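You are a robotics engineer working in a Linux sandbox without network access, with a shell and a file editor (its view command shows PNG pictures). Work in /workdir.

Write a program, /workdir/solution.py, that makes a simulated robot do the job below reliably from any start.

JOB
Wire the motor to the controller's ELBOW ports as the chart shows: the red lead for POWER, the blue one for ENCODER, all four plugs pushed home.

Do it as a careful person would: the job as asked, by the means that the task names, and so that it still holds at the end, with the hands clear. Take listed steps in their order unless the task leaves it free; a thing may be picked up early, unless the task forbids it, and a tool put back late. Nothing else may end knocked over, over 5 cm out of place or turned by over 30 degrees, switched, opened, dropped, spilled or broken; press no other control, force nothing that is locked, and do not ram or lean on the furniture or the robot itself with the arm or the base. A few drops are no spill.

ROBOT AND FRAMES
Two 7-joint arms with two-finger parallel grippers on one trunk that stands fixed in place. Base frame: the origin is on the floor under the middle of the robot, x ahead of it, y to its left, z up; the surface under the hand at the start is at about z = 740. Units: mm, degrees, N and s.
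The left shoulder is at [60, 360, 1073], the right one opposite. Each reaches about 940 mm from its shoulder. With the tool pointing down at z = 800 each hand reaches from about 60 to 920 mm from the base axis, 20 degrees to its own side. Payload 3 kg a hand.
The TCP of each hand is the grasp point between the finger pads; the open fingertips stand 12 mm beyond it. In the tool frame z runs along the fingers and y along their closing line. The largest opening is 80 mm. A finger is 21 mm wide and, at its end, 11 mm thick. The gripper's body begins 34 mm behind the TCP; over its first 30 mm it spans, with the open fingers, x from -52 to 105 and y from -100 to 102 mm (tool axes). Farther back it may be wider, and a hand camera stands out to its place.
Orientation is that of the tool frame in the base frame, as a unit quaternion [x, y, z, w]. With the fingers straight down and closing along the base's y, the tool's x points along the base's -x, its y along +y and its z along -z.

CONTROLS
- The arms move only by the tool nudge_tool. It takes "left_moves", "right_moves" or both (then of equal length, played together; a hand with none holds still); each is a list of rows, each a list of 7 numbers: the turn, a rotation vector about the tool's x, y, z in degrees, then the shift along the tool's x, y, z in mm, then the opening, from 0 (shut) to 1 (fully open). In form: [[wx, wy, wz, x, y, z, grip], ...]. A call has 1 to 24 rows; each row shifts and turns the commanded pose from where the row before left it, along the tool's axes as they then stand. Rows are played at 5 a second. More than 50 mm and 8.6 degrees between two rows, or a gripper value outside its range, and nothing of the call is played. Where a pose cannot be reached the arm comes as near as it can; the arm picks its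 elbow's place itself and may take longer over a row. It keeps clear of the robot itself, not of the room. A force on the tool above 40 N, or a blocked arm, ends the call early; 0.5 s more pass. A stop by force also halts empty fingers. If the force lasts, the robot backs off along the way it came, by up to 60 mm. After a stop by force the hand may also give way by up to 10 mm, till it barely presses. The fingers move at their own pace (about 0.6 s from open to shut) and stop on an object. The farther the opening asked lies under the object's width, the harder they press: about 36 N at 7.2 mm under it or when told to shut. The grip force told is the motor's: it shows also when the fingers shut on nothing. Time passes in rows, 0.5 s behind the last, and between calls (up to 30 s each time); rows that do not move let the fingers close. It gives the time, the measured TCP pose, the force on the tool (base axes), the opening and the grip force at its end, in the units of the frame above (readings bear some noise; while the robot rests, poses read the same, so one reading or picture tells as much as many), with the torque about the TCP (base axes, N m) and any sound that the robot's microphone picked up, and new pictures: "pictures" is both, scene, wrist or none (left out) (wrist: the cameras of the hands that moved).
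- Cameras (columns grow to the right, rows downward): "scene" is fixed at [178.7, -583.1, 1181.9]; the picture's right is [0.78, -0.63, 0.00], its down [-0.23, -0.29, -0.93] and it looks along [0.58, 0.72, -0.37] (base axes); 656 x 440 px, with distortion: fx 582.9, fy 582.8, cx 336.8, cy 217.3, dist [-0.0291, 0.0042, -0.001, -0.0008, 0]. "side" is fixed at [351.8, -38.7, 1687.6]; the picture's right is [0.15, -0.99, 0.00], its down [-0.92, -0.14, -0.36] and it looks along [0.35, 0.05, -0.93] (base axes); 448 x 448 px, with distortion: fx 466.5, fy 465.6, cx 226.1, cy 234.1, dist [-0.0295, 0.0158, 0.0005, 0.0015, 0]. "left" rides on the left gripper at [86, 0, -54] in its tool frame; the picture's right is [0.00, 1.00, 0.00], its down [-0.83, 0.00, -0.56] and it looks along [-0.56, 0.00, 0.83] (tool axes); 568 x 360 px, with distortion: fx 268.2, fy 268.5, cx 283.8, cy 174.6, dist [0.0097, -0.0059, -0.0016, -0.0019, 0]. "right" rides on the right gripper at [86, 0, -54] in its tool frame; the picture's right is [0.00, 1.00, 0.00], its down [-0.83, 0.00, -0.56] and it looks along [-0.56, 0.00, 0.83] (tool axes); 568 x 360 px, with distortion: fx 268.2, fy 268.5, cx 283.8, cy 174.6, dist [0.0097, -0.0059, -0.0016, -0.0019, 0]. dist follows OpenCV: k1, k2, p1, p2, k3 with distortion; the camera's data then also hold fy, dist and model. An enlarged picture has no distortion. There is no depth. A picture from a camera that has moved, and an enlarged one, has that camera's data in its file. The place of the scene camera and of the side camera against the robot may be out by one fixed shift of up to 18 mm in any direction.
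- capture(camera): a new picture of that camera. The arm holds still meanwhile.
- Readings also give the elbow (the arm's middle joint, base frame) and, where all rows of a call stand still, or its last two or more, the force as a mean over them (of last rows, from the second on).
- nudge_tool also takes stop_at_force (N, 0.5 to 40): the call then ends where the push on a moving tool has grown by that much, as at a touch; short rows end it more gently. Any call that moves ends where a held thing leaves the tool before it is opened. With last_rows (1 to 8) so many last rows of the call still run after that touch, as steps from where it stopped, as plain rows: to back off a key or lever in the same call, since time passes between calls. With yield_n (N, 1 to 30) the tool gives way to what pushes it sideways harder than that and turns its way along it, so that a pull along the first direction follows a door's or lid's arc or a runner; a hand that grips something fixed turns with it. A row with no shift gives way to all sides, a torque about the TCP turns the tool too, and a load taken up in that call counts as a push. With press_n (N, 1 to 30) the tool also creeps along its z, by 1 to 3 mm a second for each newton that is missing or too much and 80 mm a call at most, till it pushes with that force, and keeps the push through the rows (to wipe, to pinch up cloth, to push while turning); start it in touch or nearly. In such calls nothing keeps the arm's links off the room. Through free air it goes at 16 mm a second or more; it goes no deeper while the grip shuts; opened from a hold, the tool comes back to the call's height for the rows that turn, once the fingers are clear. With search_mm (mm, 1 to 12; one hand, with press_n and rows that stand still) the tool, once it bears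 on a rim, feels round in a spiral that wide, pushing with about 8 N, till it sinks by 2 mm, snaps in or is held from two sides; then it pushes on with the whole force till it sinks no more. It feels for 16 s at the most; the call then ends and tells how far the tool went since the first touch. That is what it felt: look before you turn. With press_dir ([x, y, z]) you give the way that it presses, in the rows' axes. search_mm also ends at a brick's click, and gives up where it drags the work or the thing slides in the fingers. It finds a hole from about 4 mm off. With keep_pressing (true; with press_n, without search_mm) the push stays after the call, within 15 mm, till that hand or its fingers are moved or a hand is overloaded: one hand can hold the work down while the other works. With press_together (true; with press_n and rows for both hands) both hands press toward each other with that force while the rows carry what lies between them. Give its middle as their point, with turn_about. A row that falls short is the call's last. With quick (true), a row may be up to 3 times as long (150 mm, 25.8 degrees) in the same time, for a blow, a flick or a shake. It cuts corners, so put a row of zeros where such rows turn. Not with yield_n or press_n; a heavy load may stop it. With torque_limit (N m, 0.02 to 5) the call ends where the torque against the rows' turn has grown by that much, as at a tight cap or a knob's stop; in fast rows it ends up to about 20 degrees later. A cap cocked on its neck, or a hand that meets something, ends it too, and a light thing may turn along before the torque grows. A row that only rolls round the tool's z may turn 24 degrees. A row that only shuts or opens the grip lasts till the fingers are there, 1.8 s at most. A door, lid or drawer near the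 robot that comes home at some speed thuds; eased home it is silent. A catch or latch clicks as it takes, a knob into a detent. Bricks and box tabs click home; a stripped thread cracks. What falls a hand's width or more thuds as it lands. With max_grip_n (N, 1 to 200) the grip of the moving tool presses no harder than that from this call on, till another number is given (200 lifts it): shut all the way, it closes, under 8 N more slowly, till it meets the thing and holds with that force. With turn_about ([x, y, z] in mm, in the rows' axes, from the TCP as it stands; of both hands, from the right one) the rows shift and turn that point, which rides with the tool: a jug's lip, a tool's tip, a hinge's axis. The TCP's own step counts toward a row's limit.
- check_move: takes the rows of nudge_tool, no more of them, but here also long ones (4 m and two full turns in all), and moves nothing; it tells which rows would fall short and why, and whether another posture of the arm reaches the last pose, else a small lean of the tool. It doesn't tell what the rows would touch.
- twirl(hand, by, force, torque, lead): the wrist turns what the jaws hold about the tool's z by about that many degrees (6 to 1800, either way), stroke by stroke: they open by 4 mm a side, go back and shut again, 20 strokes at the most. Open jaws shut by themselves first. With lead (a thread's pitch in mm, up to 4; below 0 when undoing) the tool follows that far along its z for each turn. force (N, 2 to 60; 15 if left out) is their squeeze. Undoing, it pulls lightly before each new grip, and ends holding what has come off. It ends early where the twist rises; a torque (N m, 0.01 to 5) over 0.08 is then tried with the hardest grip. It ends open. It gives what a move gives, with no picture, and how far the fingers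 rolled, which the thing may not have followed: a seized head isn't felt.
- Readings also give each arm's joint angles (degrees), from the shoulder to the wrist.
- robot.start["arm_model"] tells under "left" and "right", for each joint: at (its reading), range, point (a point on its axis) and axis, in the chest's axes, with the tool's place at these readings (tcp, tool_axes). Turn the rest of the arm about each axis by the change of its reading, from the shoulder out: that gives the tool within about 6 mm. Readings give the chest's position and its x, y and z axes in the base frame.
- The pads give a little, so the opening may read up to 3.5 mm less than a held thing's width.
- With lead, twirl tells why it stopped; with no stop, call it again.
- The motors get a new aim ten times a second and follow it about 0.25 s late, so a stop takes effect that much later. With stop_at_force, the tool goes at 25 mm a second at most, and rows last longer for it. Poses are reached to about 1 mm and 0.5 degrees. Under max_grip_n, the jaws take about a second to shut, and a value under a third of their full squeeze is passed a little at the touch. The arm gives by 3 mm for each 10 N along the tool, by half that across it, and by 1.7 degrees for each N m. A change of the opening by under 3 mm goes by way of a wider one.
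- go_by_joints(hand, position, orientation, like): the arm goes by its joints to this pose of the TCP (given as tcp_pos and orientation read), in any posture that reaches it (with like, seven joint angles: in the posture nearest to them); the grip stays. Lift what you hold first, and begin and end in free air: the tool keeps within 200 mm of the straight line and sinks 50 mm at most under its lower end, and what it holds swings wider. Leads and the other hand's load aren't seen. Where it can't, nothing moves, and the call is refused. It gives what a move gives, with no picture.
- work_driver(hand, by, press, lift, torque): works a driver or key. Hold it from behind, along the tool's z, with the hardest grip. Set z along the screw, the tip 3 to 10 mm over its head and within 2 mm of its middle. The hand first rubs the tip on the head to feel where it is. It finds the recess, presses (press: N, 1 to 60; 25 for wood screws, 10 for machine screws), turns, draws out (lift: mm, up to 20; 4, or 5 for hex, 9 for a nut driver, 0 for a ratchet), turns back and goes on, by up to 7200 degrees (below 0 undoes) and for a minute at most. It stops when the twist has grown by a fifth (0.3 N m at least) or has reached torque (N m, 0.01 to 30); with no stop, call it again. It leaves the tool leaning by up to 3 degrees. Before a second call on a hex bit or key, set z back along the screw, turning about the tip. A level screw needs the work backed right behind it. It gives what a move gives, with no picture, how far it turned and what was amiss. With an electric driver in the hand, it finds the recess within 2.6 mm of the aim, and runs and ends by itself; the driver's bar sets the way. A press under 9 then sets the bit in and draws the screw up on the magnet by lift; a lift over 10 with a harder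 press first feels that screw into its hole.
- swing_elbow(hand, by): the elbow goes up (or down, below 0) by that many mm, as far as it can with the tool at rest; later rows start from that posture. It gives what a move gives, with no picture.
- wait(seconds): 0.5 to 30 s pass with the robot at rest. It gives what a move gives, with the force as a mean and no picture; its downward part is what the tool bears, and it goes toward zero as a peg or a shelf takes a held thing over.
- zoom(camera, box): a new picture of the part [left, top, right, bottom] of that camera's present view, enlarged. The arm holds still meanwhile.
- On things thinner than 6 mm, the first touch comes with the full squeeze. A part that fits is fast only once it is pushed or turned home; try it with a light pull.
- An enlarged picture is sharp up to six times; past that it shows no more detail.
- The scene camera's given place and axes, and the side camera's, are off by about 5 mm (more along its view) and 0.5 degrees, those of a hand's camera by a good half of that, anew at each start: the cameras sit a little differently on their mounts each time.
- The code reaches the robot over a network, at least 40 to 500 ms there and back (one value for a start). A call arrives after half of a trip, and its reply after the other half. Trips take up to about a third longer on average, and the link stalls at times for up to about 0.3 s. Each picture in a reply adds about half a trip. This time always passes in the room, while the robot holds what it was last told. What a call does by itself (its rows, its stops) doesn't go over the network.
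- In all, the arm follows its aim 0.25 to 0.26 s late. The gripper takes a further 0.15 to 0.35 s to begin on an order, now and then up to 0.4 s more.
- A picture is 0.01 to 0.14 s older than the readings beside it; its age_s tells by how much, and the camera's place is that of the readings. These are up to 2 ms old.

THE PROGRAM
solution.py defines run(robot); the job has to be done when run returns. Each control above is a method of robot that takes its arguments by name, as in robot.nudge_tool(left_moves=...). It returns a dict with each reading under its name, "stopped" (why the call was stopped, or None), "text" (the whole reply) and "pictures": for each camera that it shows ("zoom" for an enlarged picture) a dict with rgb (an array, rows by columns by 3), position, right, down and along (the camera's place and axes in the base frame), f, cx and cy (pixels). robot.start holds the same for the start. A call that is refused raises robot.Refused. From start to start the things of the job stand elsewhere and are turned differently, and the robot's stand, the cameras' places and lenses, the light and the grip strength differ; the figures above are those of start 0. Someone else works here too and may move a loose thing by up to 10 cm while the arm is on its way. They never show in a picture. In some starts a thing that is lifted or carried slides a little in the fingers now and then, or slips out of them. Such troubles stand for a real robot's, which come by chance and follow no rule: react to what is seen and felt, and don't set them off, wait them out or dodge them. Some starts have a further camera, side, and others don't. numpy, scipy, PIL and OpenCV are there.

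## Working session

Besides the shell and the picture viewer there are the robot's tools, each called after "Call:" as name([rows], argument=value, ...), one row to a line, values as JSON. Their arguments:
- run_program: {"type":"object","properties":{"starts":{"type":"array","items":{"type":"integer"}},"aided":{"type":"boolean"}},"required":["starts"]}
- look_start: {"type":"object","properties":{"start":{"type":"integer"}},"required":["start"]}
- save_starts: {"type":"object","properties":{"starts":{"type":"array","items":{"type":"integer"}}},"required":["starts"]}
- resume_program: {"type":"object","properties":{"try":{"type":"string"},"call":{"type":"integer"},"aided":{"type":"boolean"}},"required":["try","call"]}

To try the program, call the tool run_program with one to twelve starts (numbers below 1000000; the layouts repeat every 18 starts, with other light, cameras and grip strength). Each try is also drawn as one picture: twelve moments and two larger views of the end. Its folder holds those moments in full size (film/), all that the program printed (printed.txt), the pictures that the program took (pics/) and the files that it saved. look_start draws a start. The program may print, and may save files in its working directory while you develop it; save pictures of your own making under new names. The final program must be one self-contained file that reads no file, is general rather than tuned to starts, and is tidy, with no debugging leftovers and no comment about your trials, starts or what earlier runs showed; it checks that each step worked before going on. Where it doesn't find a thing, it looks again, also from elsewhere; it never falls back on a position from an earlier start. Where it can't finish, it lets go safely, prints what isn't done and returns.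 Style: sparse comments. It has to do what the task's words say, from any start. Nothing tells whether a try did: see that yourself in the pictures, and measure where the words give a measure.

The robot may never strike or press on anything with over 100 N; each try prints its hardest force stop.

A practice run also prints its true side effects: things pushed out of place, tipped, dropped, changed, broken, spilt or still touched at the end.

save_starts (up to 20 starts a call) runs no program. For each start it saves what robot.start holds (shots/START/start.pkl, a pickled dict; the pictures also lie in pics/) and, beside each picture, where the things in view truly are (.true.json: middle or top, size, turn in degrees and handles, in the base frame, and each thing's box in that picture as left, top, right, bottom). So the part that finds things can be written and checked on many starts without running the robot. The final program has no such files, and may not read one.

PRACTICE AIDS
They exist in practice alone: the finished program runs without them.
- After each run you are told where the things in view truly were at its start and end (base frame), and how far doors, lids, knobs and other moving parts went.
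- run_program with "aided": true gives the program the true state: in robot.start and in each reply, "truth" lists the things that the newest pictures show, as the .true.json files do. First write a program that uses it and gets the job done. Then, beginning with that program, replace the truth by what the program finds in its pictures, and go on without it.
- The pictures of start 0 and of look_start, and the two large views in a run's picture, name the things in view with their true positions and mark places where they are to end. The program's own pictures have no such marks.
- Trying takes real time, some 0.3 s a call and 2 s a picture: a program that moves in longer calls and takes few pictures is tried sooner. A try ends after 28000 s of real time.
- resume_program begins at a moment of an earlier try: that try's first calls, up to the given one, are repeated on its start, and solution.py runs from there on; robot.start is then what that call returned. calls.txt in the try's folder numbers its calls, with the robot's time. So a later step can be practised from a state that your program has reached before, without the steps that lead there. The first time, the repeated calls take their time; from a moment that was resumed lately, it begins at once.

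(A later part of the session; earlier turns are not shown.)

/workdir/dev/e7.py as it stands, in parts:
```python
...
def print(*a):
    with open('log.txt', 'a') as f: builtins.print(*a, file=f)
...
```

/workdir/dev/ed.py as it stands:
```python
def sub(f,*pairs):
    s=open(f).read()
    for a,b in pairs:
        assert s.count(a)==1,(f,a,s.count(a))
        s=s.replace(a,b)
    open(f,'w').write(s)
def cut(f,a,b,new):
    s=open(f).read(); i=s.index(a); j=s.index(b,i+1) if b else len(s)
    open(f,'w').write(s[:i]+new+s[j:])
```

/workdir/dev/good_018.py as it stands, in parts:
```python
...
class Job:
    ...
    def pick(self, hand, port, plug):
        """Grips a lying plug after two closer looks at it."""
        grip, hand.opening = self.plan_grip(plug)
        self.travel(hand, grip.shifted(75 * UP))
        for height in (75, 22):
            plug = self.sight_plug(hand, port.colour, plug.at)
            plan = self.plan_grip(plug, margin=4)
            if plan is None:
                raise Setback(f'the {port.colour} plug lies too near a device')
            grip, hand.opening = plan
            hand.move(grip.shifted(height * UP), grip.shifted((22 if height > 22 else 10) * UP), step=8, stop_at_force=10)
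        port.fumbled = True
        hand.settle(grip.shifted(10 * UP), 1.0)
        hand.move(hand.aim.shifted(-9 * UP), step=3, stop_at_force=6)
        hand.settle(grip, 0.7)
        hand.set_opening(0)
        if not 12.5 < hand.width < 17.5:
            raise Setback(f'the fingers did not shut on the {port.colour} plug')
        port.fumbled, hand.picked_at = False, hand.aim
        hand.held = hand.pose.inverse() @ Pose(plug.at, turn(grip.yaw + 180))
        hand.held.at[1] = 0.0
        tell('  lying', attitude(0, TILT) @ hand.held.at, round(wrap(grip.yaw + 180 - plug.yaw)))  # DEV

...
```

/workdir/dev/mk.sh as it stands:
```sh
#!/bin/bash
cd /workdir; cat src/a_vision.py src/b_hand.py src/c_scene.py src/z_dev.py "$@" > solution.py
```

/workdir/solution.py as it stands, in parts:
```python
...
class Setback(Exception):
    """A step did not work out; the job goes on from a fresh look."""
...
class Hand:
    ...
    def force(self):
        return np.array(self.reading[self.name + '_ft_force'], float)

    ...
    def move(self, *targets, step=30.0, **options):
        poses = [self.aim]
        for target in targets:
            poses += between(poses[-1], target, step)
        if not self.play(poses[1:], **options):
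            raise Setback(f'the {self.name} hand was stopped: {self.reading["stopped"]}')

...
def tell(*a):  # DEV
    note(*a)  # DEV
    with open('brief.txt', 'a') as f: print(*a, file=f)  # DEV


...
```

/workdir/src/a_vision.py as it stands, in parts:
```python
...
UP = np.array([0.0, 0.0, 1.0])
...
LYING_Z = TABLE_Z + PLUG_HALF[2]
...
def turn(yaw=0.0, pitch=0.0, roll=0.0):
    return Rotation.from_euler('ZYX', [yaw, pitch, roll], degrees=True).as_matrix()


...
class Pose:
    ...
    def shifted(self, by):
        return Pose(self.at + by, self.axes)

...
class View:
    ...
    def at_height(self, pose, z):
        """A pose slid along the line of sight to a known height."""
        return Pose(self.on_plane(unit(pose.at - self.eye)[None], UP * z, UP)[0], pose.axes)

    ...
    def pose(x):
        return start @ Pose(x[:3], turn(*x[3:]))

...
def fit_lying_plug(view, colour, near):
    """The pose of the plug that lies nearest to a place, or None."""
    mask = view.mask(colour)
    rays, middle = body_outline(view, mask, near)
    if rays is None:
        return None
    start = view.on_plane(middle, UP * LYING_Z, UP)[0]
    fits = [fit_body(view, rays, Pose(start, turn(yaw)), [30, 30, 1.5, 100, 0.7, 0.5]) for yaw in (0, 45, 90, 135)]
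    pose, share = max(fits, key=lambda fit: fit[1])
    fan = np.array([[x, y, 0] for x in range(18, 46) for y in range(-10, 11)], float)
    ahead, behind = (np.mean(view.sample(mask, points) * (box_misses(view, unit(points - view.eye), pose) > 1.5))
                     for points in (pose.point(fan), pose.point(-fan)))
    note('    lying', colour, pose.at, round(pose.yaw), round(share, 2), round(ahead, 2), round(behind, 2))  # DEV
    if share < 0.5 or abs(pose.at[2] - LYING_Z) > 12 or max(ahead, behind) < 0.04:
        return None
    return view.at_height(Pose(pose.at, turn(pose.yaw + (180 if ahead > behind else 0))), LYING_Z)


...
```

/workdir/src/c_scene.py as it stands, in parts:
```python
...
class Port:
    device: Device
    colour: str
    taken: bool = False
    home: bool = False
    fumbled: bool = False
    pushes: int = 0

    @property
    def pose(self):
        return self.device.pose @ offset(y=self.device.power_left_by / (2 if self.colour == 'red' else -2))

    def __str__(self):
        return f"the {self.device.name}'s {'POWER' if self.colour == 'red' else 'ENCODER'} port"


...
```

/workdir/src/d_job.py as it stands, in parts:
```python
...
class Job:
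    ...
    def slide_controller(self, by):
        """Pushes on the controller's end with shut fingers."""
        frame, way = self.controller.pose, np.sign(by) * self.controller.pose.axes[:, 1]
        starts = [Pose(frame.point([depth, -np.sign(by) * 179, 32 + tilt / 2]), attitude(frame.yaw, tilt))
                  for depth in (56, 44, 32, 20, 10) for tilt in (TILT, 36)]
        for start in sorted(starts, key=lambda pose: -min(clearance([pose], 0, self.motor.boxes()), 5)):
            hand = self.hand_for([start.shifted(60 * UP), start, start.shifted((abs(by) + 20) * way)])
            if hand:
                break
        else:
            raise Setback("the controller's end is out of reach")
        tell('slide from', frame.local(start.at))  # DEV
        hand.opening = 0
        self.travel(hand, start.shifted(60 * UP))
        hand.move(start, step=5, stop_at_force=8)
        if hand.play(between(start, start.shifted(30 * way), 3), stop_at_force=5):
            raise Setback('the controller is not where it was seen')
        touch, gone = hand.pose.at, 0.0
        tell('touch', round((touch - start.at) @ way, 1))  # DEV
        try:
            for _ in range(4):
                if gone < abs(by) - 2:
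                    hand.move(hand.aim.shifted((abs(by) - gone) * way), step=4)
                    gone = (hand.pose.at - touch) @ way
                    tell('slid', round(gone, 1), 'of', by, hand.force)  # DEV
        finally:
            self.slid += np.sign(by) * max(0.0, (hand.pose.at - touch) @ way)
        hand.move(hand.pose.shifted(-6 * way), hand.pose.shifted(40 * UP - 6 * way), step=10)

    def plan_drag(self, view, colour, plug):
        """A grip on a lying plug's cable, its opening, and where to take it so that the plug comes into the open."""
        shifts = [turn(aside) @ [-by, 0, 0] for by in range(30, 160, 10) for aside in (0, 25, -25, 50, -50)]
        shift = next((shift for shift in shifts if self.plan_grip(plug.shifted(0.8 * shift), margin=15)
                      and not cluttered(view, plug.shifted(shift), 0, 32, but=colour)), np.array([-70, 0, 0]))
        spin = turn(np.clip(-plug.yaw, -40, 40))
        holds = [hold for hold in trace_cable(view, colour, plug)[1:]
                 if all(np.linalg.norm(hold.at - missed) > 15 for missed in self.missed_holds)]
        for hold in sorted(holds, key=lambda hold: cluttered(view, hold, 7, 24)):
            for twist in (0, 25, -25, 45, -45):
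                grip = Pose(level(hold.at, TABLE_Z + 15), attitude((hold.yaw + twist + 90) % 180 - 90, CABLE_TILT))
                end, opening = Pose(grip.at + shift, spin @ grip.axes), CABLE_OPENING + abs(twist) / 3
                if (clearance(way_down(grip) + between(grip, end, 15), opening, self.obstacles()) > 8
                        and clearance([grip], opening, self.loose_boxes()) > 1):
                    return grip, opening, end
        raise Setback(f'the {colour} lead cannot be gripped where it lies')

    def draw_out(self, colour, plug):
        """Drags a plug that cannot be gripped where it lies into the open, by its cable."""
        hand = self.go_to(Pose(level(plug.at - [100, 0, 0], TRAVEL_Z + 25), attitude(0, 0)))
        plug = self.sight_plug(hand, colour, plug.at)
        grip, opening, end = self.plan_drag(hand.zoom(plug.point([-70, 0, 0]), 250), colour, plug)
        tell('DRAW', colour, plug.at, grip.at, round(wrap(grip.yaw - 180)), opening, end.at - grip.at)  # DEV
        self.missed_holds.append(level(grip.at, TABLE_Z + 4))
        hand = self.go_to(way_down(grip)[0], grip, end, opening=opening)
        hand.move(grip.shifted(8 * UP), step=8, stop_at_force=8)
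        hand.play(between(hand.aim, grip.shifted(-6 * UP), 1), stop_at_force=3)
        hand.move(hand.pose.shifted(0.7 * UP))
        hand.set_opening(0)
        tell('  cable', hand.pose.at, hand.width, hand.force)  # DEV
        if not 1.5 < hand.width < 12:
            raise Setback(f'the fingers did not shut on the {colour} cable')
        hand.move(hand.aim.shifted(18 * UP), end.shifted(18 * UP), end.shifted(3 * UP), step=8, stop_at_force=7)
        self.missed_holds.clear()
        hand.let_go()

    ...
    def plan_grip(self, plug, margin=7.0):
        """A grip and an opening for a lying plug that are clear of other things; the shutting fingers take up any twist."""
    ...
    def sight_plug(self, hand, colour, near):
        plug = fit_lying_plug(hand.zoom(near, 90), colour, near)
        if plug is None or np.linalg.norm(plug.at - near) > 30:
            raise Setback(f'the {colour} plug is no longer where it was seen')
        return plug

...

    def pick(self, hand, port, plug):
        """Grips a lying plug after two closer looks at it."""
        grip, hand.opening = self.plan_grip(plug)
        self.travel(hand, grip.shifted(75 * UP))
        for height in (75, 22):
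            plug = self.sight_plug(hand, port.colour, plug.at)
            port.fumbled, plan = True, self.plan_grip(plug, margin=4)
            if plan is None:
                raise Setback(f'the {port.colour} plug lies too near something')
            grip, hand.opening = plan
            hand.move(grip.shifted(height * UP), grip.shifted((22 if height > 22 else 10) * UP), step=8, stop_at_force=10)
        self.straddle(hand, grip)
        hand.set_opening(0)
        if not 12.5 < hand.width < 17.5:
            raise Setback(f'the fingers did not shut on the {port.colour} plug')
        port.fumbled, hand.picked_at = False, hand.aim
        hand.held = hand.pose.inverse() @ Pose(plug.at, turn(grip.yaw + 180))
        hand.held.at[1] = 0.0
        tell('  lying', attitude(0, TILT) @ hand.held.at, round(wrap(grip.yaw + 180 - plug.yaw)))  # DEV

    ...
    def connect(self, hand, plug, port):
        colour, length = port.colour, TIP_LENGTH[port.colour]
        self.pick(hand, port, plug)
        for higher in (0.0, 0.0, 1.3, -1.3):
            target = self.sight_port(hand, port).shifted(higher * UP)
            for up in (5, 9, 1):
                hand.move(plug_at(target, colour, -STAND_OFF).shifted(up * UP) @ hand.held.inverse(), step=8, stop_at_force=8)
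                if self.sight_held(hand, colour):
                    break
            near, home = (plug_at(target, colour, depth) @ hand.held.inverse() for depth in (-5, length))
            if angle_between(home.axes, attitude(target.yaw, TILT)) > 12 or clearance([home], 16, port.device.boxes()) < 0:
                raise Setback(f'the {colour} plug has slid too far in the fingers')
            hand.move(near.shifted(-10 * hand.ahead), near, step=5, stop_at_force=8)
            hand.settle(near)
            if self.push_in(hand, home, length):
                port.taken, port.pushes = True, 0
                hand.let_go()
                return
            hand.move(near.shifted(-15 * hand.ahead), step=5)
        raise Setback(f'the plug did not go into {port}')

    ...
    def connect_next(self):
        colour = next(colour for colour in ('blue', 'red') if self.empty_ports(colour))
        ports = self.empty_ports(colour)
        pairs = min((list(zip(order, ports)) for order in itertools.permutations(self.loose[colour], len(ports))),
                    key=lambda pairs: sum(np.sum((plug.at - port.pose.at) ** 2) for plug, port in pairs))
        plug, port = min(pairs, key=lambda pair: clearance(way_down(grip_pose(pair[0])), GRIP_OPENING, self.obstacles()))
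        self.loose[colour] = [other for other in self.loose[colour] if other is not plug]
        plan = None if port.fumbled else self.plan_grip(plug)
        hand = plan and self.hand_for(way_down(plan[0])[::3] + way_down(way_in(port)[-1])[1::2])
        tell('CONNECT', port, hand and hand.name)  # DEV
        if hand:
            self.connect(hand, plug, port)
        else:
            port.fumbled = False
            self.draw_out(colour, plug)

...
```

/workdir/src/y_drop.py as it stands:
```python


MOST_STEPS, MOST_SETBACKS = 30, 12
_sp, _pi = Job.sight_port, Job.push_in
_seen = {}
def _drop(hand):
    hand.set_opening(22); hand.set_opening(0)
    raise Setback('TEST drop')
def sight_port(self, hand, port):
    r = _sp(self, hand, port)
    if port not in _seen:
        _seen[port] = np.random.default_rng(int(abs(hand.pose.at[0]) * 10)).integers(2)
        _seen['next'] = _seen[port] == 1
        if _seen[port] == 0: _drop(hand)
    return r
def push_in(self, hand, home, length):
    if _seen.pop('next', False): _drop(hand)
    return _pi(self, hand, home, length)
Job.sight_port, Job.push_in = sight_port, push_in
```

Call:
run_program(starts=[12,30,3,0,6,8,9,10,13,14])

```text
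start 12: the program ran to its end; ended at 725 s after 521 calls; force stops 0; side effects: none; picture: runs/021_start12/film.png
truly, at the start (base frame, mm): red lead middle [674.0, 20.0, 745.0]; red plug middle [728.0, 237.0, 747.0], turned -89.0 degrees; red plug middle [732.0, -183.0, 747.0], turned -89.0 degrees; blue lead middle [559.0, 65.0, 743.0]; blue plug middle [655.0, 153.0, 747.0], turned -102.0 degrees; blue plug middle [611.0, -53.0, 747.0], turned -102.0 degrees; black arm controller middle [849.0, 158.0, 783.0], turned -86.0 degrees
truly, at the end (base frame, mm): red lead middle [673.0, 22.0, 743.0]; red plug middle [729.0, 243.0, 747.0], turned -89.0 degrees; red plug middle [732.0, -183.0, 747.0], turned -89.0 degrees; blue lead middle [572.0, 67.0, 744.0]; blue plug middle [672.0, 157.0, 752.0], turned -98.0 degrees; blue plug middle [614.0, -55.0, 747.0], turned -103.0 degrees
Not done: no plug is home in the controller's ENCODER port; no plug is home in the motor's ENCODER port; no plug is home in the controller's POWER port; no plug is home in the motor's POWER port. Last setback: the blue plug has slid too far in the fingers.
[TEST drop] [the fingers find no room beside the plug] [the blue plug has slid too far in the fingers] [the blue plug has slid too far in the fingers] [the blue plug has slid too far in the fingers] [the blue plug has slid too far in the fingers] [the blue plug has slid too far in the fingers] [the blue plug has slid too far in the fingers] [the blue plug has slid too far in the fingers] [the blue plug has slid too far in the fingers] [the blue plug has slid too far in the fingers] [the blue plug has slid too far in the fingers] 725

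start 30: the program ran to its end; ended at 846 s after 613 calls; force stops 0; side effects: none; picture: runs/021_start30/film.png
truly, at the start (base frame, mm): red lead middle [674.0, 20.0, 745.0]; red plug middle [728.0, 237.0, 747.0], turned -89.0 degrees; red plug middle [732.0, -183.0, 747.0], turned -89.0 degrees; blue lead middle [559.0, 65.0, 743.0]; blue plug middle [655.0, 153.0, 747.0], turned -102.0 degrees; blue plug middle [611.0, -53.0, 747.0], turned -102.0 degrees; black arm controller middle [849.0, 158.0, 783.0], turned -86.0 degrees
truly, at the end (base frame, mm): red lead middle [722.0, 50.0, 757.0]; red plug middle [776.0, 251.0, 780.0], turned -86.0 degrees; red plug middle [785.0, -130.0, 780.0], turned -94.0 degrees; blue lead middle [706.0, 14.0, 764.0]; blue plug middle [786.0, 104.0, 780.0], turned -88.0 degrees; blue plug middle [789.0, -80.0, 780.0], turned -93.0 degrees
All four plugs are home.
[TEST drop] [the left hand was stopped: stopped in row 3 (left hand): the force on the tool changed by as much as was asked; the commanded pose now lies on the row's line, as far along as the tool got] [the blue plug has slid too far in the fingers] [TEST drop] [TEST drop] [TEST drop] 838

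start 3: the program ran to its end; ended at 842 s after 573 calls; force stops 0; side effects: none; picture: runs/021_start3/film.png
truly, at the start (base frame, mm): red lead middle [564.0, -2.0, 743.0]; red plug middle [660.0, 215.0, 747.0], turned -86.0 degrees; red plug middle [690.0, -204.0, 747.0], turned -86.0 degrees; blue lead middle [620.0, -50.0, 743.0]; blue plug middle [657.0, 74.0, 747.0], turned -71.0 degrees; blue plug middle [726.0, -124.0, 747.0], turned -71.0 degrees; black arm controller middle [805.0, 143.0, 783.0], turned -89.0 degrees
truly, at the end (base frame, mm): red lead middle [635.0, 84.0, 754.0]; red plug middle [733.0, 220.0, 780.0], turned -90.0 degrees; red plug middle [800.0, -100.0, 780.0], turned -110.0 degrees; blue lead middle [694.0, -1.0, 761.0]; blue plug middle [734.0, 73.0, 780.0], turned -91.0 degrees; blue plug middle [818.0, -54.0, 780.0], turned -109.0 degrees
All four plugs are home.
[TEST drop] [the fingers did not shut on the blue cable] [TEST drop] [TEST drop] [TEST drop] 832

start 0: the program ran to its end; ended at 679 s after 567 calls; force stops 0; side effects: none; picture: runs/021_start0/film.png
truly, at the start (base frame, mm): red lead middle [533.0, 77.0, 742.0]; red plug middle [674.0, 269.0, 747.0], turned -98.0 degrees; red plug middle [613.0, -147.0, 747.0], turned -99.0 degrees; blue lead middle [607.0, -46.0, 743.0]; blue plug middle [668.0, 68.0, 747.0], turned -82.0 degrees; blue plug middle [696.0, -140.0, 747.0], turned -83.0 degrees; black arm controller middle [831.0, 97.0, 783.0], turned -97.0 degrees; elbow motor middle [825.0, -193.0, 796.0], turned -115.0 degrees
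truly, at the end (base frame, mm): red lead middle [641.0, 37.0, 754.0]; red plug middle [774.0, 183.0, 780.0], turned -97.0 degrees; red plug middle [746.0, -183.0, 780.0], turned -115.0 degrees; blue lead middle [681.0, -37.0, 763.0]; blue plug middle [756.0, 36.0, 780.0], turned -99.0 degrees; blue plug middle [769.0, -139.0, 780.0], turned -115.0 degrees
All four plugs are home.
[TEST drop] [TEST drop] [TEST drop] [TEST drop] 671

start 6: the program ran to its end; ended at 681 s after 554 calls; force stops 0; side effects: none; picture: runs/021_start6/film.png
truly, at the start (base frame, mm): red lead middle [519.0, 106.0, 735.0]; red plug middle [684.0, 276.0, 747.0], turned -106.0 degrees; red plug middle [566.0, -127.0, 748.0], turned -106.0 degrees; blue lead middle [600.0, 104.0, 743.0]; blue plug middle [698.0, 188.0, 747.0], turned -103.0 degrees; blue plug middle [649.0, -16.0, 747.0], turned -103.0 degrees; elbow motor middle [823.0, -105.0, 796.0], turned -113.0 degrees; black arm controller middle [852.0, 155.0, 783.0], turned -102.0 degrees
truly, at the end (base frame, mm): red lead middle [653.0, 118.0, 754.0]; red plug middle [797.0, 249.0, 780.0], turned -102.0 degrees; red plug middle [744.0, -98.0, 780.0], turned -113.0 degrees; blue lead middle [683.0, 44.0, 763.0]; blue plug middle [768.0, 104.0, 780.0], turned -103.0 degrees; blue plug middle [766.0, -53.0, 780.0], turned -113.0 degrees
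All four plugs are home.
[TEST drop] [the left hand was stopped: stopped in row 9 (left hand): the force on the tool changed by as much as was asked; the commanded pose now lies on the row's line, as far along as the tool got] [TEST drop] [TEST drop] [TEST drop] 674

start 8: the program ran to its end; ended at 767 s after 535 calls; force stops 0; side effects: none; picture: runs/021_start8/film.png
truly, at the start (base frame, mm): red lead middle [541.0, 42.0, 742.0]; red plug middle [697.0, 222.0, 747.0], turned -103.0 degrees; red plug middle [603.0, -188.0, 747.0], turned -103.0 degrees; blue lead middle [600.0, 45.0, 743.0]; blue plug middle [678.0, 148.0, 747.0], turned -91.0 degrees; blue plug middle [673.0, -62.0, 747.0], turned -91.0 degrees; elbow motor middle [849.0, -170.0, 796.0], turned -114.0 degrees; black arm controller middle [854.0, 91.0, 783.0], turned -112.0 degrees
truly, at the end (base frame, mm): red lead middle [685.0, 64.0, 754.0]; red plug middle [821.0, 192.0, 780.0], turned -110.0 degrees; red plug middle [771.0, -162.0, 780.0], turned -114.0 degrees; blue lead middle [703.0, -15.0, 761.0]; blue plug middle [770.0, 54.0, 780.0], turned -111.0 degrees; blue plug middle [793.0, -117.0, 780.0], turned -114.0 degrees
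All four plugs are home.
[TEST drop] [TEST drop] [TEST drop] [TEST drop] 759

start 9: the program ran to its end; ended at 840 s after 616 calls; force stops 0; side effects: none; picture: runs/021_start9/film.png
truly, at the start (base frame, mm): red lead middle [586.0, 38.0, 743.0]; red plug middle [717.0, 236.0, 747.0], turned -95.0 degrees; red plug middle [679.0, -182.0, 747.0], turned -95.0 degrees; blue lead middle [605.0, 103.0, 743.0]; blue plug middle [712.0, 173.0, 747.0], turned -113.0 degrees; blue plug middle [636.0, -23.0, 747.0], turned -111.0 degrees; elbow motor middle [851.0, -182.0, 796.0], turned -103.0 degrees
truly, at the end (base frame, mm): red lead middle [642.0, 6.0, 754.0]; red plug middle [763.0, 149.0, 780.0], turned -95.0 degrees; red plug middle [772.0, -189.0, 780.0], turned -104.0 degrees; blue lead middle [683.0, -66.0, 761.0]; blue plug middle [752.0, 1.0, 780.0], turned -95.0 degrees; blue plug middle [786.0, -141.0, 780.0], turned -103.0 degrees
All four plugs are home.
[TEST drop] [the fingers did not shut on the blue cable] [TEST drop] [TEST drop] [TEST drop] 831

start 10: the program ran to its end; ended at 633 s after 531 calls; force stops 0; side effects: none; picture: runs/021_start10/film.png
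truly, at the start (base frame, mm): red lead middle [555.0, -107.0, 743.0]; red plug middle [690.0, 89.0, 747.0], turned -96.0 degrees; red plug middle [643.0, -329.0, 747.0], turned -96.0 degrees; blue lead middle [642.0, -236.0, 743.0]; blue plug middle [644.0, -107.0, 747.0], turned -55.0 degrees; blue plug middle [764.0, -279.0, 747.0], turned -55.0 degrees; black arm controller middle [844.0, 16.0, 783.0], turned -103.0 degrees
truly, at the end (base frame, mm): red lead middle [689.0, -65.0, 753.0]; red plug middle [802.0, 127.0, 780.0], turned -103.0 degrees; red plug middle [798.0, -266.0, 780.0], turned -88.0 degrees; blue lead middle [711.0, -114.0, 770.0]; blue plug middle [770.0, -17.0, 780.0], turned -103.0 degrees; blue plug middle [797.0, -216.0, 780.0], turned -88.0 degrees
All four plugs are home.
[TEST drop] [TEST drop] [TEST drop] [TEST drop] 626

start 13: the program ran to its end; ended at 652 s after 506 calls; force stops 1, the hardest at 40 N; side effects: none; picture: runs/021_start13/film.png
truly, at the start (base frame, mm): red lead middle [592.0, -101.0, 743.0]; red plug middle [703.0, 108.0, 747.0], turned -90.0 degrees; red plug middle [703.0, -312.0, 747.0], turned -90.0 degrees; blue lead middle [614.0, -44.0, 743.0]; blue plug middle [705.0, 48.0, 747.0], turned -99.0 degrees; blue plug middle [672.0, -160.0, 747.0], turned -99.0 degrees; elbow motor middle [873.0, -185.0, 796.0], turned -88.0 degrees; black arm controller middle [833.0, 78.0, 783.0], turned -84.0 degrees
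truly, at the end (base frame, mm): red lead middle [655.0, -38.0, 754.0]; red plug middle [753.0, 165.0, 780.0], turned -85.0 degrees; red plug middle [798.0, -212.0, 780.0], turned -88.0 degrees; blue lead middle [702.0, -78.0, 766.0]; blue plug middle [767.0, 18.0, 780.0], turned -87.0 degrees; blue plug middle [798.0, -162.0, 780.0], turned -88.0 degrees
All four plugs are home.
[the right hand was stopped: stopped in row 4 (right hand): the force on the tool passed its limit at 40 N (the readings are from after the stop); the commanded pose is now the measured one] [TEST drop] [TEST drop] [TEST drop] [TEST drop] 644

start 14: the program ran to its end; ended at 740 s after 532 calls; force stops 0; side effects: none; picture: runs/021_start14/film.png
truly, at the start (base frame, mm): red lead middle [530.0, 44.0, 740.0]; red plug middle [687.0, 222.0, 747.0], turned -104.0 degrees; red plug middle [588.0, -186.0, 747.0], turned -104.0 degrees; blue lead middle [640.0, 38.0, 743.0]; blue plug middle [719.0, 140.0, 747.0], turned -93.0 degrees; blue plug middle [710.0, -70.0, 747.0], turned -92.0 degrees; elbow motor middle [870.0, -188.0, 796.0], turned -86.0 degrees; black arm controller middle [835.0, 49.0, 783.0], turned -90.0 degrees
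truly, at the end (base frame, mm): red lead middle [664.0, -41.0, 753.0]; red plug middle [772.0, 128.0, 780.0], turned -93.0 degrees; red plug middle [796.0, -218.0, 779.0], turned -86.0 degrees; blue lead middle [696.0, -100.0, 764.0]; blue plug middle [766.0, -20.0, 780.0], turned -93.0 degrees; blue plug middle [794.0, -168.0, 780.0], turned -85.0 degrees
All four plugs are home.
[TEST drop] [TEST drop] [TEST drop] [TEST drop] 731
```

```bash
cd /workdir && grep -B22 -A8 "passed its limit" runs/021_start13/log.txt | cut -c1-170 | head -45; echo; grep -v "push\|^controller\|^motor\|^room\|^mount\|  red" runs/021_start12/brief.txt | cut -c1-130 | sed -n 5,52p; grep -h "sweep\|slid too" runs/021_*/brief.txt | sort | uniq -c
```

```text
controller [832.3  79.1 780. ] 5.8 False False
    picture 28
    lying red [704.6 109.  746.1] 0 0.68 0.0 0.17
  red [703.1 109.3 747.2] 0
    picture 29
    lying red [ 704.8 -311.3  746.6] 0 0.83 0.0 0.19
  red [ 703.9 -310.8  747.2] 0
    picture 30
    lying blue [ 672.  -158.6  746.7] -9 0.82 0.0 0.18
  blue [ 671.5 -158.6  747.2] -9
    picture 31
    lying blue [703.9  48.9 746.6] -9 0.79 0.0 0.17
  blue [703.1  49.2 747.2] -9
room -0.4
    82.9 left [ 450.  400. 1000.] [1.5 1.  0.1] [-0.6 -0.5  0.1] 79.9 
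slide from [  56. -179.   50.]
    87.0 right [846.4 -99.4 890. ] [ 0.4 -1.  -0.2] [-0.5 -0.5  1. ] 0.5 
    90.1 right [846.4 -99.4 830. ] [0.5 0.1 0.8] [ 0.1  0.6 -0.1] 0.5 
    91.8 right [843.4 -69.5 830. ] [  2.5 -23.   -0.1] [ 0.2 -0.9 -0.7] 0.5 stopped in row 5 (right hand): the force on the tool changed by as much as was asked; the comm
touch 6.9
    93.9 right [843.3 -66.6 829.9] [  1.8 -13.    1.6] [ -7.3 -20.2   6.9] 0.5 
slid 12.9 of 26.0 [ -7.3 -20.2   6.9]
    95.2 right [841.9 -53.6 829.9] [  5.  -22.5   1. ] [ -9.1 -16.4   5.3] 4.7 stopped in row 4 (right hand): the force on the tool passed its limit at 40 N (the readings
SETBACK the right hand was stopped: stopped in row 4 (right hand): the force on the tool passed its limit at 40 N (the readings are from after the stop); the commanded po
    97.3 right [846.9 -76.1 830.9] [  2.3 -11.1   0.9] [ -1.4 -21.3   3.3] 29.4 
    99.0 right [846.9 -76.1 875.9] [-0.1  3.   0.4] [ 0.2 -0.2  0.1] 31.7 
    102.7 right [ 530. -160.  930.] [-1.1  3.  -1.1] [0.1 0.1 0.3] 79.9 
    105.3 left [530. 160. 930.] [-0.4  0.2 -0.6] [ 0.8 -0.6  0.6] 79.9 
    picture 32
    port left [763.4 166.5 780. ] [762.6 167.  780.6] 5.2 red
    picture 33
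    port left [776.7  19.8 780. ] [777.7  20.2 779.8] 5.0 blue

CONNECT the controller's ENCODER port left
  lying [ 8.2  0.  -8.5] 0
  port [ 0.2 -0.1 -0.1] -0.3 20 blue
SETBACK TEST drop
  blue [611.3 -54.  747.2] -22
  blue [742.   93.1 747.2] -38
CONNECT the controller's ENCODER port left
SETBACK the fingers find no room beside the plug
  blue [611.4 -54.  747.2] -22
  blue [741.9  92.7 747.2] -38
CONNECT the controller's ENCODER port None
DRAW blue [741.8  92.5 747.2] [664.1 123.  755. ] 14 22.0 [-60.   0.   0.]
  cable [664.8 123.7 754.4] 3.9 [-0.5  0.4  0.1]
  blue [611.4 -58.5 747.2] -5
  blue [684.9 149.4 747.2] -3
CONNECT the controller's ENCODER port left
  lying [ 7.9  0.  -8.8] 0
  port [ 0.7 -0.1  0.2] -0.3 20 blue
  held [-4.4  0.  -3.7] -1.0 -0.4 15.3 29.1 [ 0.6  0.2 -0.2]
SETBACK the blue plug has slid too far in the fingers
  blue [611.5 -58.3 747.2] -6
  blue [684.  148.8 747.2] -5
CONNECT the controller's ENCODER port left
  lying [ 7.7  0.  -9.5] 0
  port [ 0.6  0.3 -0.1] -0.1 20 blue
  held [-4.1  0.  -5.2] -2.2 -0.2 15.3 29.1 [0.2 0.3 0.7]
SETBACK the blue plug has slid too far in the fingers
  blue [611.6 -58.1 747.2] -7
  blue [683.5 148.2 747.2] -6
CONNECT the controller's ENCODER port left
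  lying [ 7.6  0.  -9.6] 0
  port [ 0.6 -0.  -0. ] -0.3 20 blue
  held [-4.  -0.1 -4.5] -1.5 0.4 15.3 29.7 [-0.4 -1.5  0.7]
SETBACK the blue plug has slid too far in the fingers
  blue [611.6 -57.8 747.2] -7
  blue [682.5 147.4 747.2] -7
CONNECT the controller's ENCODER port left
  lying [ 7.7  0.  -9. ] 0
  port [ 0.6  0.1 -0.1] -0.2 20 blue
  held [-3.9  0.1 -4.1] -2.2 -0.4 15.2 29.0 [-0.4 -0.5  0.3]
SETBACK the blue plug has slid too far in the fingers
  blue [611.6 -57.8 747.2] -8
  blue [682.4 148.5 747.2] -8
CONNECT the controller's ENCODER port left
  lying [ 7.9  0.  -9.1] 0
  port [ 0.6 -0.4 -0.1] -0.2 20 blue
  held [-3.9 -0.1 -3.3] -1.7 -0.2 15.1 29.5 [ 0.7 -1.  -0.1]
SETBACK the blue plug has slid too far in the fingers
      4   sweep 15
      1   sweep 30
     11 SETBACK the blue plug has slid too far in the fingers
```

```bash
cd /workdir && for d in runs/021_start13 runs/018_start1813 runs/017_start13; do echo $d; grep -A7 -m2 "^room" $d/brief.txt | cut -c1-120 | grep "room\|slid\|touch\|^controller\|^motor\|SETB"; done; ls runs/021_start13/film; grep -h "slide from\|^slid" runs/018_*/brief.txt runs/02[01]_*/brief.txt | awk '/slide from/{printf "\n%s", $0; next}{printf " | %s %s %s %s %s %s", $2,$4,$5,$6,$7,$8}' | cut -c1-170 | sed 's/\.[0-9]\{6,\}//g' | head -60
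```

```text
runs/021_start13
room -0.4
slide from [  56. -179.   50.]
touch 6.9
slid 12.9 of 26.0 [ -7.3 -20.2   6.9]
SETBACK the right hand was stopped: stopped in row 4 (right hand): the force on the tool passed its limit at 40 N (the r
controller [830.3  99.3 780. ] 5.3 False False
motor [ 872.7 -184.8  780. ] 1.4 False False
room 8.6
SETBACK TEST drop
controller [831.1  99.  780. ] 5.3 False False
motor [ 873.4 -184.8  780. ] 1.3 False False
runs/018_start1813
room -0.5
slide from [  56. -179.   50.]
touch 8.1
slid 17.7 of 28.0 [ -0.5 -15.3  -3.1]
slid 27.4 of 28.0 [  1.3 -17.   -2. ]
controller [830.1 105.  780. ] 5.0 False False
motor [ 872.8 -185.1  780. ] 1.4 False False
room 13.9
controller [832.2 105.  780. ] 5.7 False True
motor [ 872.5 -184.7  780. ] 1.6 False False
runs/017_start13
00_0s.png
01_22s.png
02_60s.png
03_87s.png
04_114s.png
05_161s.png
06_201s.png
07_280s.png
08_351s.png
09_439s.png
10_602s.png
11_652s.png

slide from [  56. -179.   43.] | 80.9 90.0 [ -2.6 -15.2 -2.4] | 89.6 90.0 [ 0.5 -16.7 -5.1]
slide from [ 56. 179.  43.] | 70.7 -81 [ 0.3 18.1 -3.5] | 84.2 -81 [ 0.6 13.2 -4.5]
slide from [  56. -179.   43.] | 44.8 50.0 [ -4.3 -12.1 -0.3] | 47.4 50.0 [ -5.7 -16.5 -1.2] | 50.0 50.0 [ -8.3 -16.6 -1.1]
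slide from [ 56. 179.  50.] | 34.0 -41 [ 4.6 13.5 -1.5] | 37.6 -41 [ 5.4 15.8 0. | 42.7 -41 [ 3.9 14.9 -0.4]
slide from [  56. -179.   50.] | 17.7 28.0 [ -0.5 -15.3 -3.1] | 27.4 28.0 [ 1.3 -17. -2.
slide from [ 56. 179.  43.] | 11.1 -19 [-0.4 13.9 -0.7]  | 16.8 -19 [-3.7 17.5 -1.8]  | 19.6 -19 [-3.1 16.2 -1.1] 
slide from [  20. -179.   50.] | 38.3 46.0 [ -1.9 -11.2 -0.2] | 43.7 46.0 [ -4.3 -17.3 0.9] | 45.1 46.0 [ -5.8 -17.8 0.7]
slide from [ 56. 179.  43.] | 30.1 -37 [ 0.8 10.8 -1.6] | 34.0 -37 [ 0.7 15.1 -1.8] | 36.5 -37 [-6.1 21.6 7.4] 
slide from [  32. -179.   50.] | 33.4 44.0 [ 0.9 -16.2 -1.3] | 43.6 44.0 [ -1.2 -16.8 -1.5]
slide from [ 56. 179.  43.] | 22.9 -35 [-3.9 20.1 1.6]  | 38.2 -35 [ 0.3 15.5 -4.7]
slide from [  56. -179.   43.] | 30.0 40.0 [ -2.2 -16.9 -2.4] | 40.4 40.0 [ -3.7 -17. -1.8]
slide from [ 56. 179.  43.] | 24.5 -32 [ 2.3 12.7 -2.1] | 29.9 -32 [ 0.4 16.6 0. | 31.4 -32 [ 1.7 13.2 -4.1]
slide from [  56. -179.   43.] | 76.6 84.0 [ 1.9 -12.8 -3.2] | 83.1 84.0 [ -1.1 -16.5 -2.2]
slide from [ 56. 179.  43.] | 63.8 -75 [-3.3 20.5 3.6]  | 75.0 -75 [ 2.1 19.4 -3.9]
slide from [  56. -179.   43.] | 9.5 20.0 [ -6.2 -18.2 2.1] | 20.7 20.0 [ -8.1 -17.5 0.5]
slide from [  32. -179.   50.] | 33.0 44.0 [ 0. -16.3 -0.3] | 45.3 44.0 [ 0.2 -15.1 -0.2]
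slide from [ 56. 179.  43.] | 23.5 -37 [-6.1 20.9 1.4]  | 40.8 -37 [-4. 16.2 -1. ]
slide from [  56. -179.   43.] | 80.0 90.0 [ -1.2 -15.8 -4.1] | 89.9 90.0 [ -0.3 -16.7 -3.9]
slide from [ 56. 179.  43.] | 73.1 -81 [ 0.4 12.9 -2.1] | 78.9 -81 [-3.6 17.7 -1.4]  | 82.8 -81 [-1.4 17.7 -2.2] 
slide from [  32. -179.   43.] | 56.8 66.0 [ -4.9 -16.3 -2.7] | 66.6 66.0 [ -2.6 -15.6 -1.1]
slide from [ 56. 179.  43.] | 50.8 -58 [ 1.3 12.1 -2.5] | 55.9 -58 [-0.4 15.6 -2. ] | 58.7 -58 [ 0.2 15.6 -2.5]
slide from [  56. -179.   43.] | 75.4 84.0 [ 0.7 -15.4 -0.9] | 85.9 84.0 [ 0.2 -11.7 -2.3]
slide from [ 56. 179.  43.] | 66.5 -77 [-0.1 16.4 -3.5]  | 77.9 -77 [ 1.1 15.5 -3.6]
slide from [  56. -179.   43.] | 26.9 38.0 [ -3. -18.6 0.7] | 41.8 38.0 [ -0.4 -12.3 -1.7]
slide from [ 56. 179.  43.] | 25.9 -33 [-2.2 15.5 -0.8]  | 30.8 -33 [-2.7 18. -0.5]  | 38.4 -33 [-0.3 11.7 -1.8] 
slide from [  56. -179.   43.] | 10.6 22.0 [ -7.2 -20.5 4.3] | 24.1 22.0 [ -6.7 -17.3 -0.4]
slide from [  56. -179.   50.] | 12.9 26.0 [ -7.3 -20.2 6.9]
slide from [  20. -179.   50.] | 35.1 44.0 [ -2.9 -13.9 -0.1] | 42.8 44.0 [ -6.4 -17.3 1.4]
slide from [ 56. 179.  43.] | 24.6 -34 [ 0.9 16.1 -1.9] | 36.9 -34 [ 2. 11.8 -2.7]
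slide from [  56. -179.   43.] | 83.8 92.0 [ 0.9 -14.5 -4.6] | 90.5 92.0 [ -0.2 -16.9 -3.1]
slide from [ 56. 179.  43.] | 71.2 -82 [-0.9 15.6 -1.9]  | 86.7 -82 [-1. 10.5 -3. ]
slide from [  44. -179.   50.] | 14.9 24.0 [ 2. -15.6 2.8] | 21.5 24.0 [ -0.4 -20.2 5. | 23.9 24.0 [ -3.5 -21.9 2.9]
slide from [  56. -179.   43.] | 39.2 50.0 [ -9.4 -12.2 0.2] | 50.8 50.0 [ -2.5 -13.8 -3.1]
slide from [ 56. 179.  43.] | 31.6 -42 [-2.2 20. 3.7]  | 44.2 -42 [ 3.1 15.5 -2.2]
slide from [  56. -179.   43.] | 43.6 52.0 [ -9.2 -16.4 -0.7] | 52.5 52.0 [ -7.7 -15.3 -0.6]
slide from [ 56. 179.  50.] | 33.4 -44 [ 5.8 17.3 -1.6] | 44.3 -44 [ 4. 15. -1.6]
slide from [  32. -179.   50.] | 56.5 68.0 [ -2.1 -17.2 -1.2] | 71.9 68.0 [ -2.6 -12.3 -1.2]
slide from [ 56. 179.  43.] | 54.0 -63 [ 1.7 13.4 -3.5] | 65.1 -63 [ 0.9 10.9 -2.9]grep: runs/017_start13/brief.txt: No such file or directory
```

View /workdir/runs/021_start13/film.png

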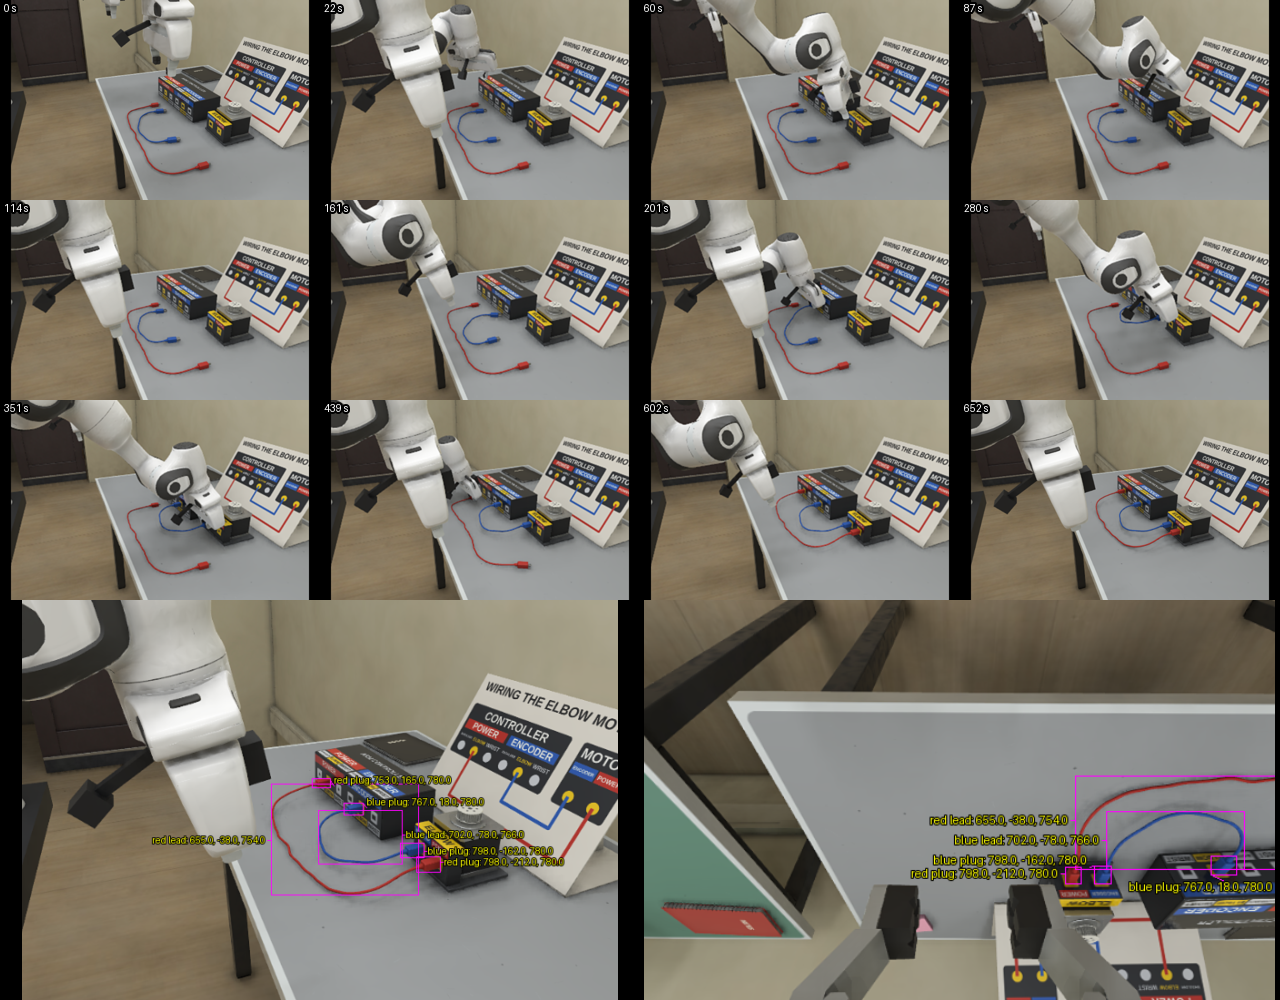

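```bash
cd /workdir && cat > dev/tz.py <<'EOF'
import re,glob,pickle,sys
import numpy as np
rows=[]
for d in sorted(glob.glob('runs/018_*')+glob.glob('runs/02[01]_*')):
    pic=None
    for l in open(d+'/log.txt'):
        m=re.match(r'\s+picture (\d+)',l)
        if m: pic=int(m.group(1))
        m=re.match(r'\s+lying (red|blue) \[(.*?)\] (\S+) (\S+)',l)
        if m and pic>20:
            p=pickle.load(open(f'{d}/z{pic:03d}.pkl','rb'))
            at=np.array(m.group(2).split(),float)
            rows.append((np.linalg.norm(at-p['position']),at[2]-747.2,float(m.group(4)),d,pic))
a=np.array([r[:3] for r in rows])
for lo,hi in ((0,135),(135,190),(190,260),(260,330),(330,999)):
    s=(a[:,0]>=lo)&(a[:,0]<hi)&(a[:,2]>.5)
    print(lo,hi,s.sum(),np.round(np.percentile(a[s,1],[1,10,50,90,99]),1))
for r in rows:
    if r[0]<190 and abs(r[1])>1.5: print(np.round(r[:3],2),r[3:])
EOF
./py dev/tz.py | head -50
```

```text
0 135 184 [-0.6 -0.2  0.3  0.9  4.4]
135 190 185 [-0.7  0.   0.7  1.4  4.7]
190 260 32 [-0.6 -0.2  0.1  0.5  0.7]
260 330 300 [-1.8 -1.2 -0.1  1.7  4.1]
330 999 362 [-1.7 -1.1  0.1  1.   2.7]
[146.96   1.8    0.78] ('runs/020_start4', 29)
[144.84   4.4    0.8 ] ('runs/021_start12', 63)
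[115.47   4.7    0.8 ] ('runs/021_start12', 64)
[145.92   4.8    0.81] ('runs/021_start12', 75)
[115.97   4.4    0.8 ] ('runs/021_start12', 76)
[145.49   4.7    0.81] ('runs/021_start12', 88)
[114.32   4.4    0.8 ] ('runs/021_start12', 89)
[144.43   4.6    0.81] ('runs/021_start12', 101)
[115.22   4.3    0.81] ('runs/021_start12', 102)
[144.88   4.5    0.81] ('runs/021_start12', 113)
[114.71   4.2    0.81] ('runs/021_start12', 114)
[144.89   4.4    0.79] ('runs/021_start12', 126)
[115.89   4.     0.8 ] ('runs/021_start12', 127)
[145.49   4.5    0.79] ('runs/021_start12', 139)
[117.54   3.8    0.78] ('runs/021_start12', 140)
[144.68   4.4    0.78] ('runs/021_start12', 152)
[115.97   3.9    0.79] ('runs/021_start12', 153)
[146.64   4.5    0.79] ('runs/021_start12', 165)
[115.86   3.9    0.77] ('runs/021_start12', 166)
[145.29   4.7    0.79] ('runs/021_start12', 178)
[117.06   4.     0.8 ] ('runs/021_start12', 179)
[139.65   3.4    0.62] ('runs/021_start30', 70)
[112.06   2.7    0.54] ('runs/021_start30', 71)
[147.52   1.7    0.81] ('runs/021_start30', 94)
[149.92   1.9    0.75] ('runs/021_start6', 93)
```

```bash
cd /workdir && cat > /tmp/e.py <<'EOF'
import sys; sys.path.insert(0,'dev')
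from ed import sub, cut
sub('src/a_vision.py',("""    return view.at_height(Pose(pose.at, turn(pose.yaw + (180 if ahead > behind else 0))), LYING_Z)
""","""    pose = Pose(pose.at, turn(pose.yaw + (180 if ahead > behind else 0)))
    on_a_cable = pose.at[2] - LYING_Z > 0.018 * np.linalg.norm(pose.at - view.eye)
    return pose if on_a_cable else view.at_height(pose, LYING_Z)
"""))
sub('src/c_scene.py',("    fumbled: bool = False\n","    tries: int = 0\n"))
f='src/d_job.py'
cut(f,"        touch, gone = hand.pose.at, 0.0","    def plan_drag",'''        touch, aim, fed, give = hand.pose.at, hand.aim, 0.0, np.zeros(3)
        tell('touch', round((touch - start.at) @ way, 1))  # DEV
        trace = []  # DEV
        try:
            while (hand.pose.at - touch) @ way < abs(by) - 2:
                push = -hand.force @ way
                trace.append(f'{(hand.pose.at - touch) @ way:.0f}/{push:.0f},{hand.force[2]:.0f}')  # DEV
                if push > 30 or fed > abs(by) + 30:
                    raise Setback('the controller does not slide')
                fed += min(6.0, abs(by) - (hand.pose.at - touch) @ way)
                give = np.clip(give + 0.25 * (hand.force + push * way + 2 * UP), -3, 3)  # bearing down would jam it
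                hand.move(aim.shifted(fed * way + give), step=3)
        finally:
            tell('slid', round((hand.pose.at - touch) @ way), 'of', round(by), give, *trace)  # DEV
            self.slid += np.sign(by) * max(0.0, (hand.pose.at - touch) @ way)
            hand.move(hand.pose.shifted(-6 * way), hand.pose.shifted(40 * UP - 6 * way), step=10)

''')
sub(f,
("            port.fumbled, plan = True, self.plan_grip(plug, margin=4)\n","            plan = self.plan_grip(plug, margin=4)\n"),
("        port.fumbled, hand.picked_at = False, hand.aim\n","        hand.picked_at = hand.aim\n"),
("        plan = None if port.fumbled else self.plan_grip(plug)\n","        plan = self.plan_grip(plug) if port.tries < 2 else None\n"),
("""            self.connect(hand, plug, port)
        else:
            port.fumbled = False
""","""            port.tries += 1
            self.connect(hand, plug, port)
        else:
            port.tries = 0
"""),
("def pick(self, hand, port, plug):","def pick(self, hand, colour, plug):"),
("plug = self.sight_plug(hand, port.colour, plug.at)","plug = self.sight_plug(hand, colour, plug.at)"),
("f'the {port.colour} plug lies too near","f'the {colour} plug lies too near"),
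("did not shut on the {port.colour} plug","did not shut on the {colour} plug"),
("self.pick(hand, port, plug)","self.pick(hand, colour, plug)"),
("port.taken, port.pushes = True, 0","port.taken, port.tries, port.pushes = True, 0, 0"),
)
EOF
python3 /tmp/e.py && dev/mk.sh src/d_job.py src/y_drop.py && python3 -m py_compile solution.py && echo ok; grep -n fumbled solution.py; grep -B3 -A1 "did not shut on the blue cable" runs/021_*/brief.txt | cut -c1-140; grep -B6 "in row 9" runs/021_start6/log.txt | cut -c1-140
```

```text
ok
runs/021_start3/brief.txt-CONNECT the motor's ENCODER port None
runs/021_start3/brief.txt-DRAW blue [777.5 -12.8 747.2] [756.7 -46.6 755. ] 9 37.0 [-40.   0.   0.]
runs/021_start3/brief.txt-  cable [757.5 -47.3 765.9] 0.3 [-0.5  1.  -0.1]
runs/021_start3/brief.txt:SETBACK the fingers did not shut on the blue cable
runs/021_start3/brief.txt-controller [805.5 232.3 780. ] -2.1 False False
--
runs/021_start9/brief.txt-CONNECT the controller's ENCODER port None
runs/021_start9/brief.txt-DRAW blue [717.7  79.5 747.2] [700.5 115.1 755. ] -12 37.0 [-30.   0.   0.]
runs/021_start9/brief.txt-  cable [701.2 114.2 765.7] 0.0 [0.  0.3 0.3]
runs/021_start9/brief.txt:SETBACK the fingers did not shut on the blue cable
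runs/021_start9/brief.txt-controller [833.8 132.9 780. ] -5.3 False False
    152.1 right [ 450. -400. 1000.] [-0.1  0.6  0. ] [ 0.4 -0.1  0.3] 80.0 
CONNECT the controller's ENCODER port left
    154.9 left [743.1 151.3 875. ] [0.6 0.2 0.2] [ 0.5  0.3 -0.5] 36.9 
    157.3 left [743.1 151.3 831.4] [ 0.  -0.8  0.5] [-0.3  0.1  0.2] 36.9 
    picture 52
    lying blue [750.5 148.7 747. ] -30 0.81 0.0 0.21
    161.5 left [743.3 152.7 778.4] [ 0.8 -1.9  5.6] [-0.6 -0.4  0.3] 31.9 stopped in row 9 (left hand): the force on the tool changed by as 
SETBACK the left hand was stopped: stopped in row 9 (left hand): the force on the tool changed by as much as was asked; the commanded pose n
```

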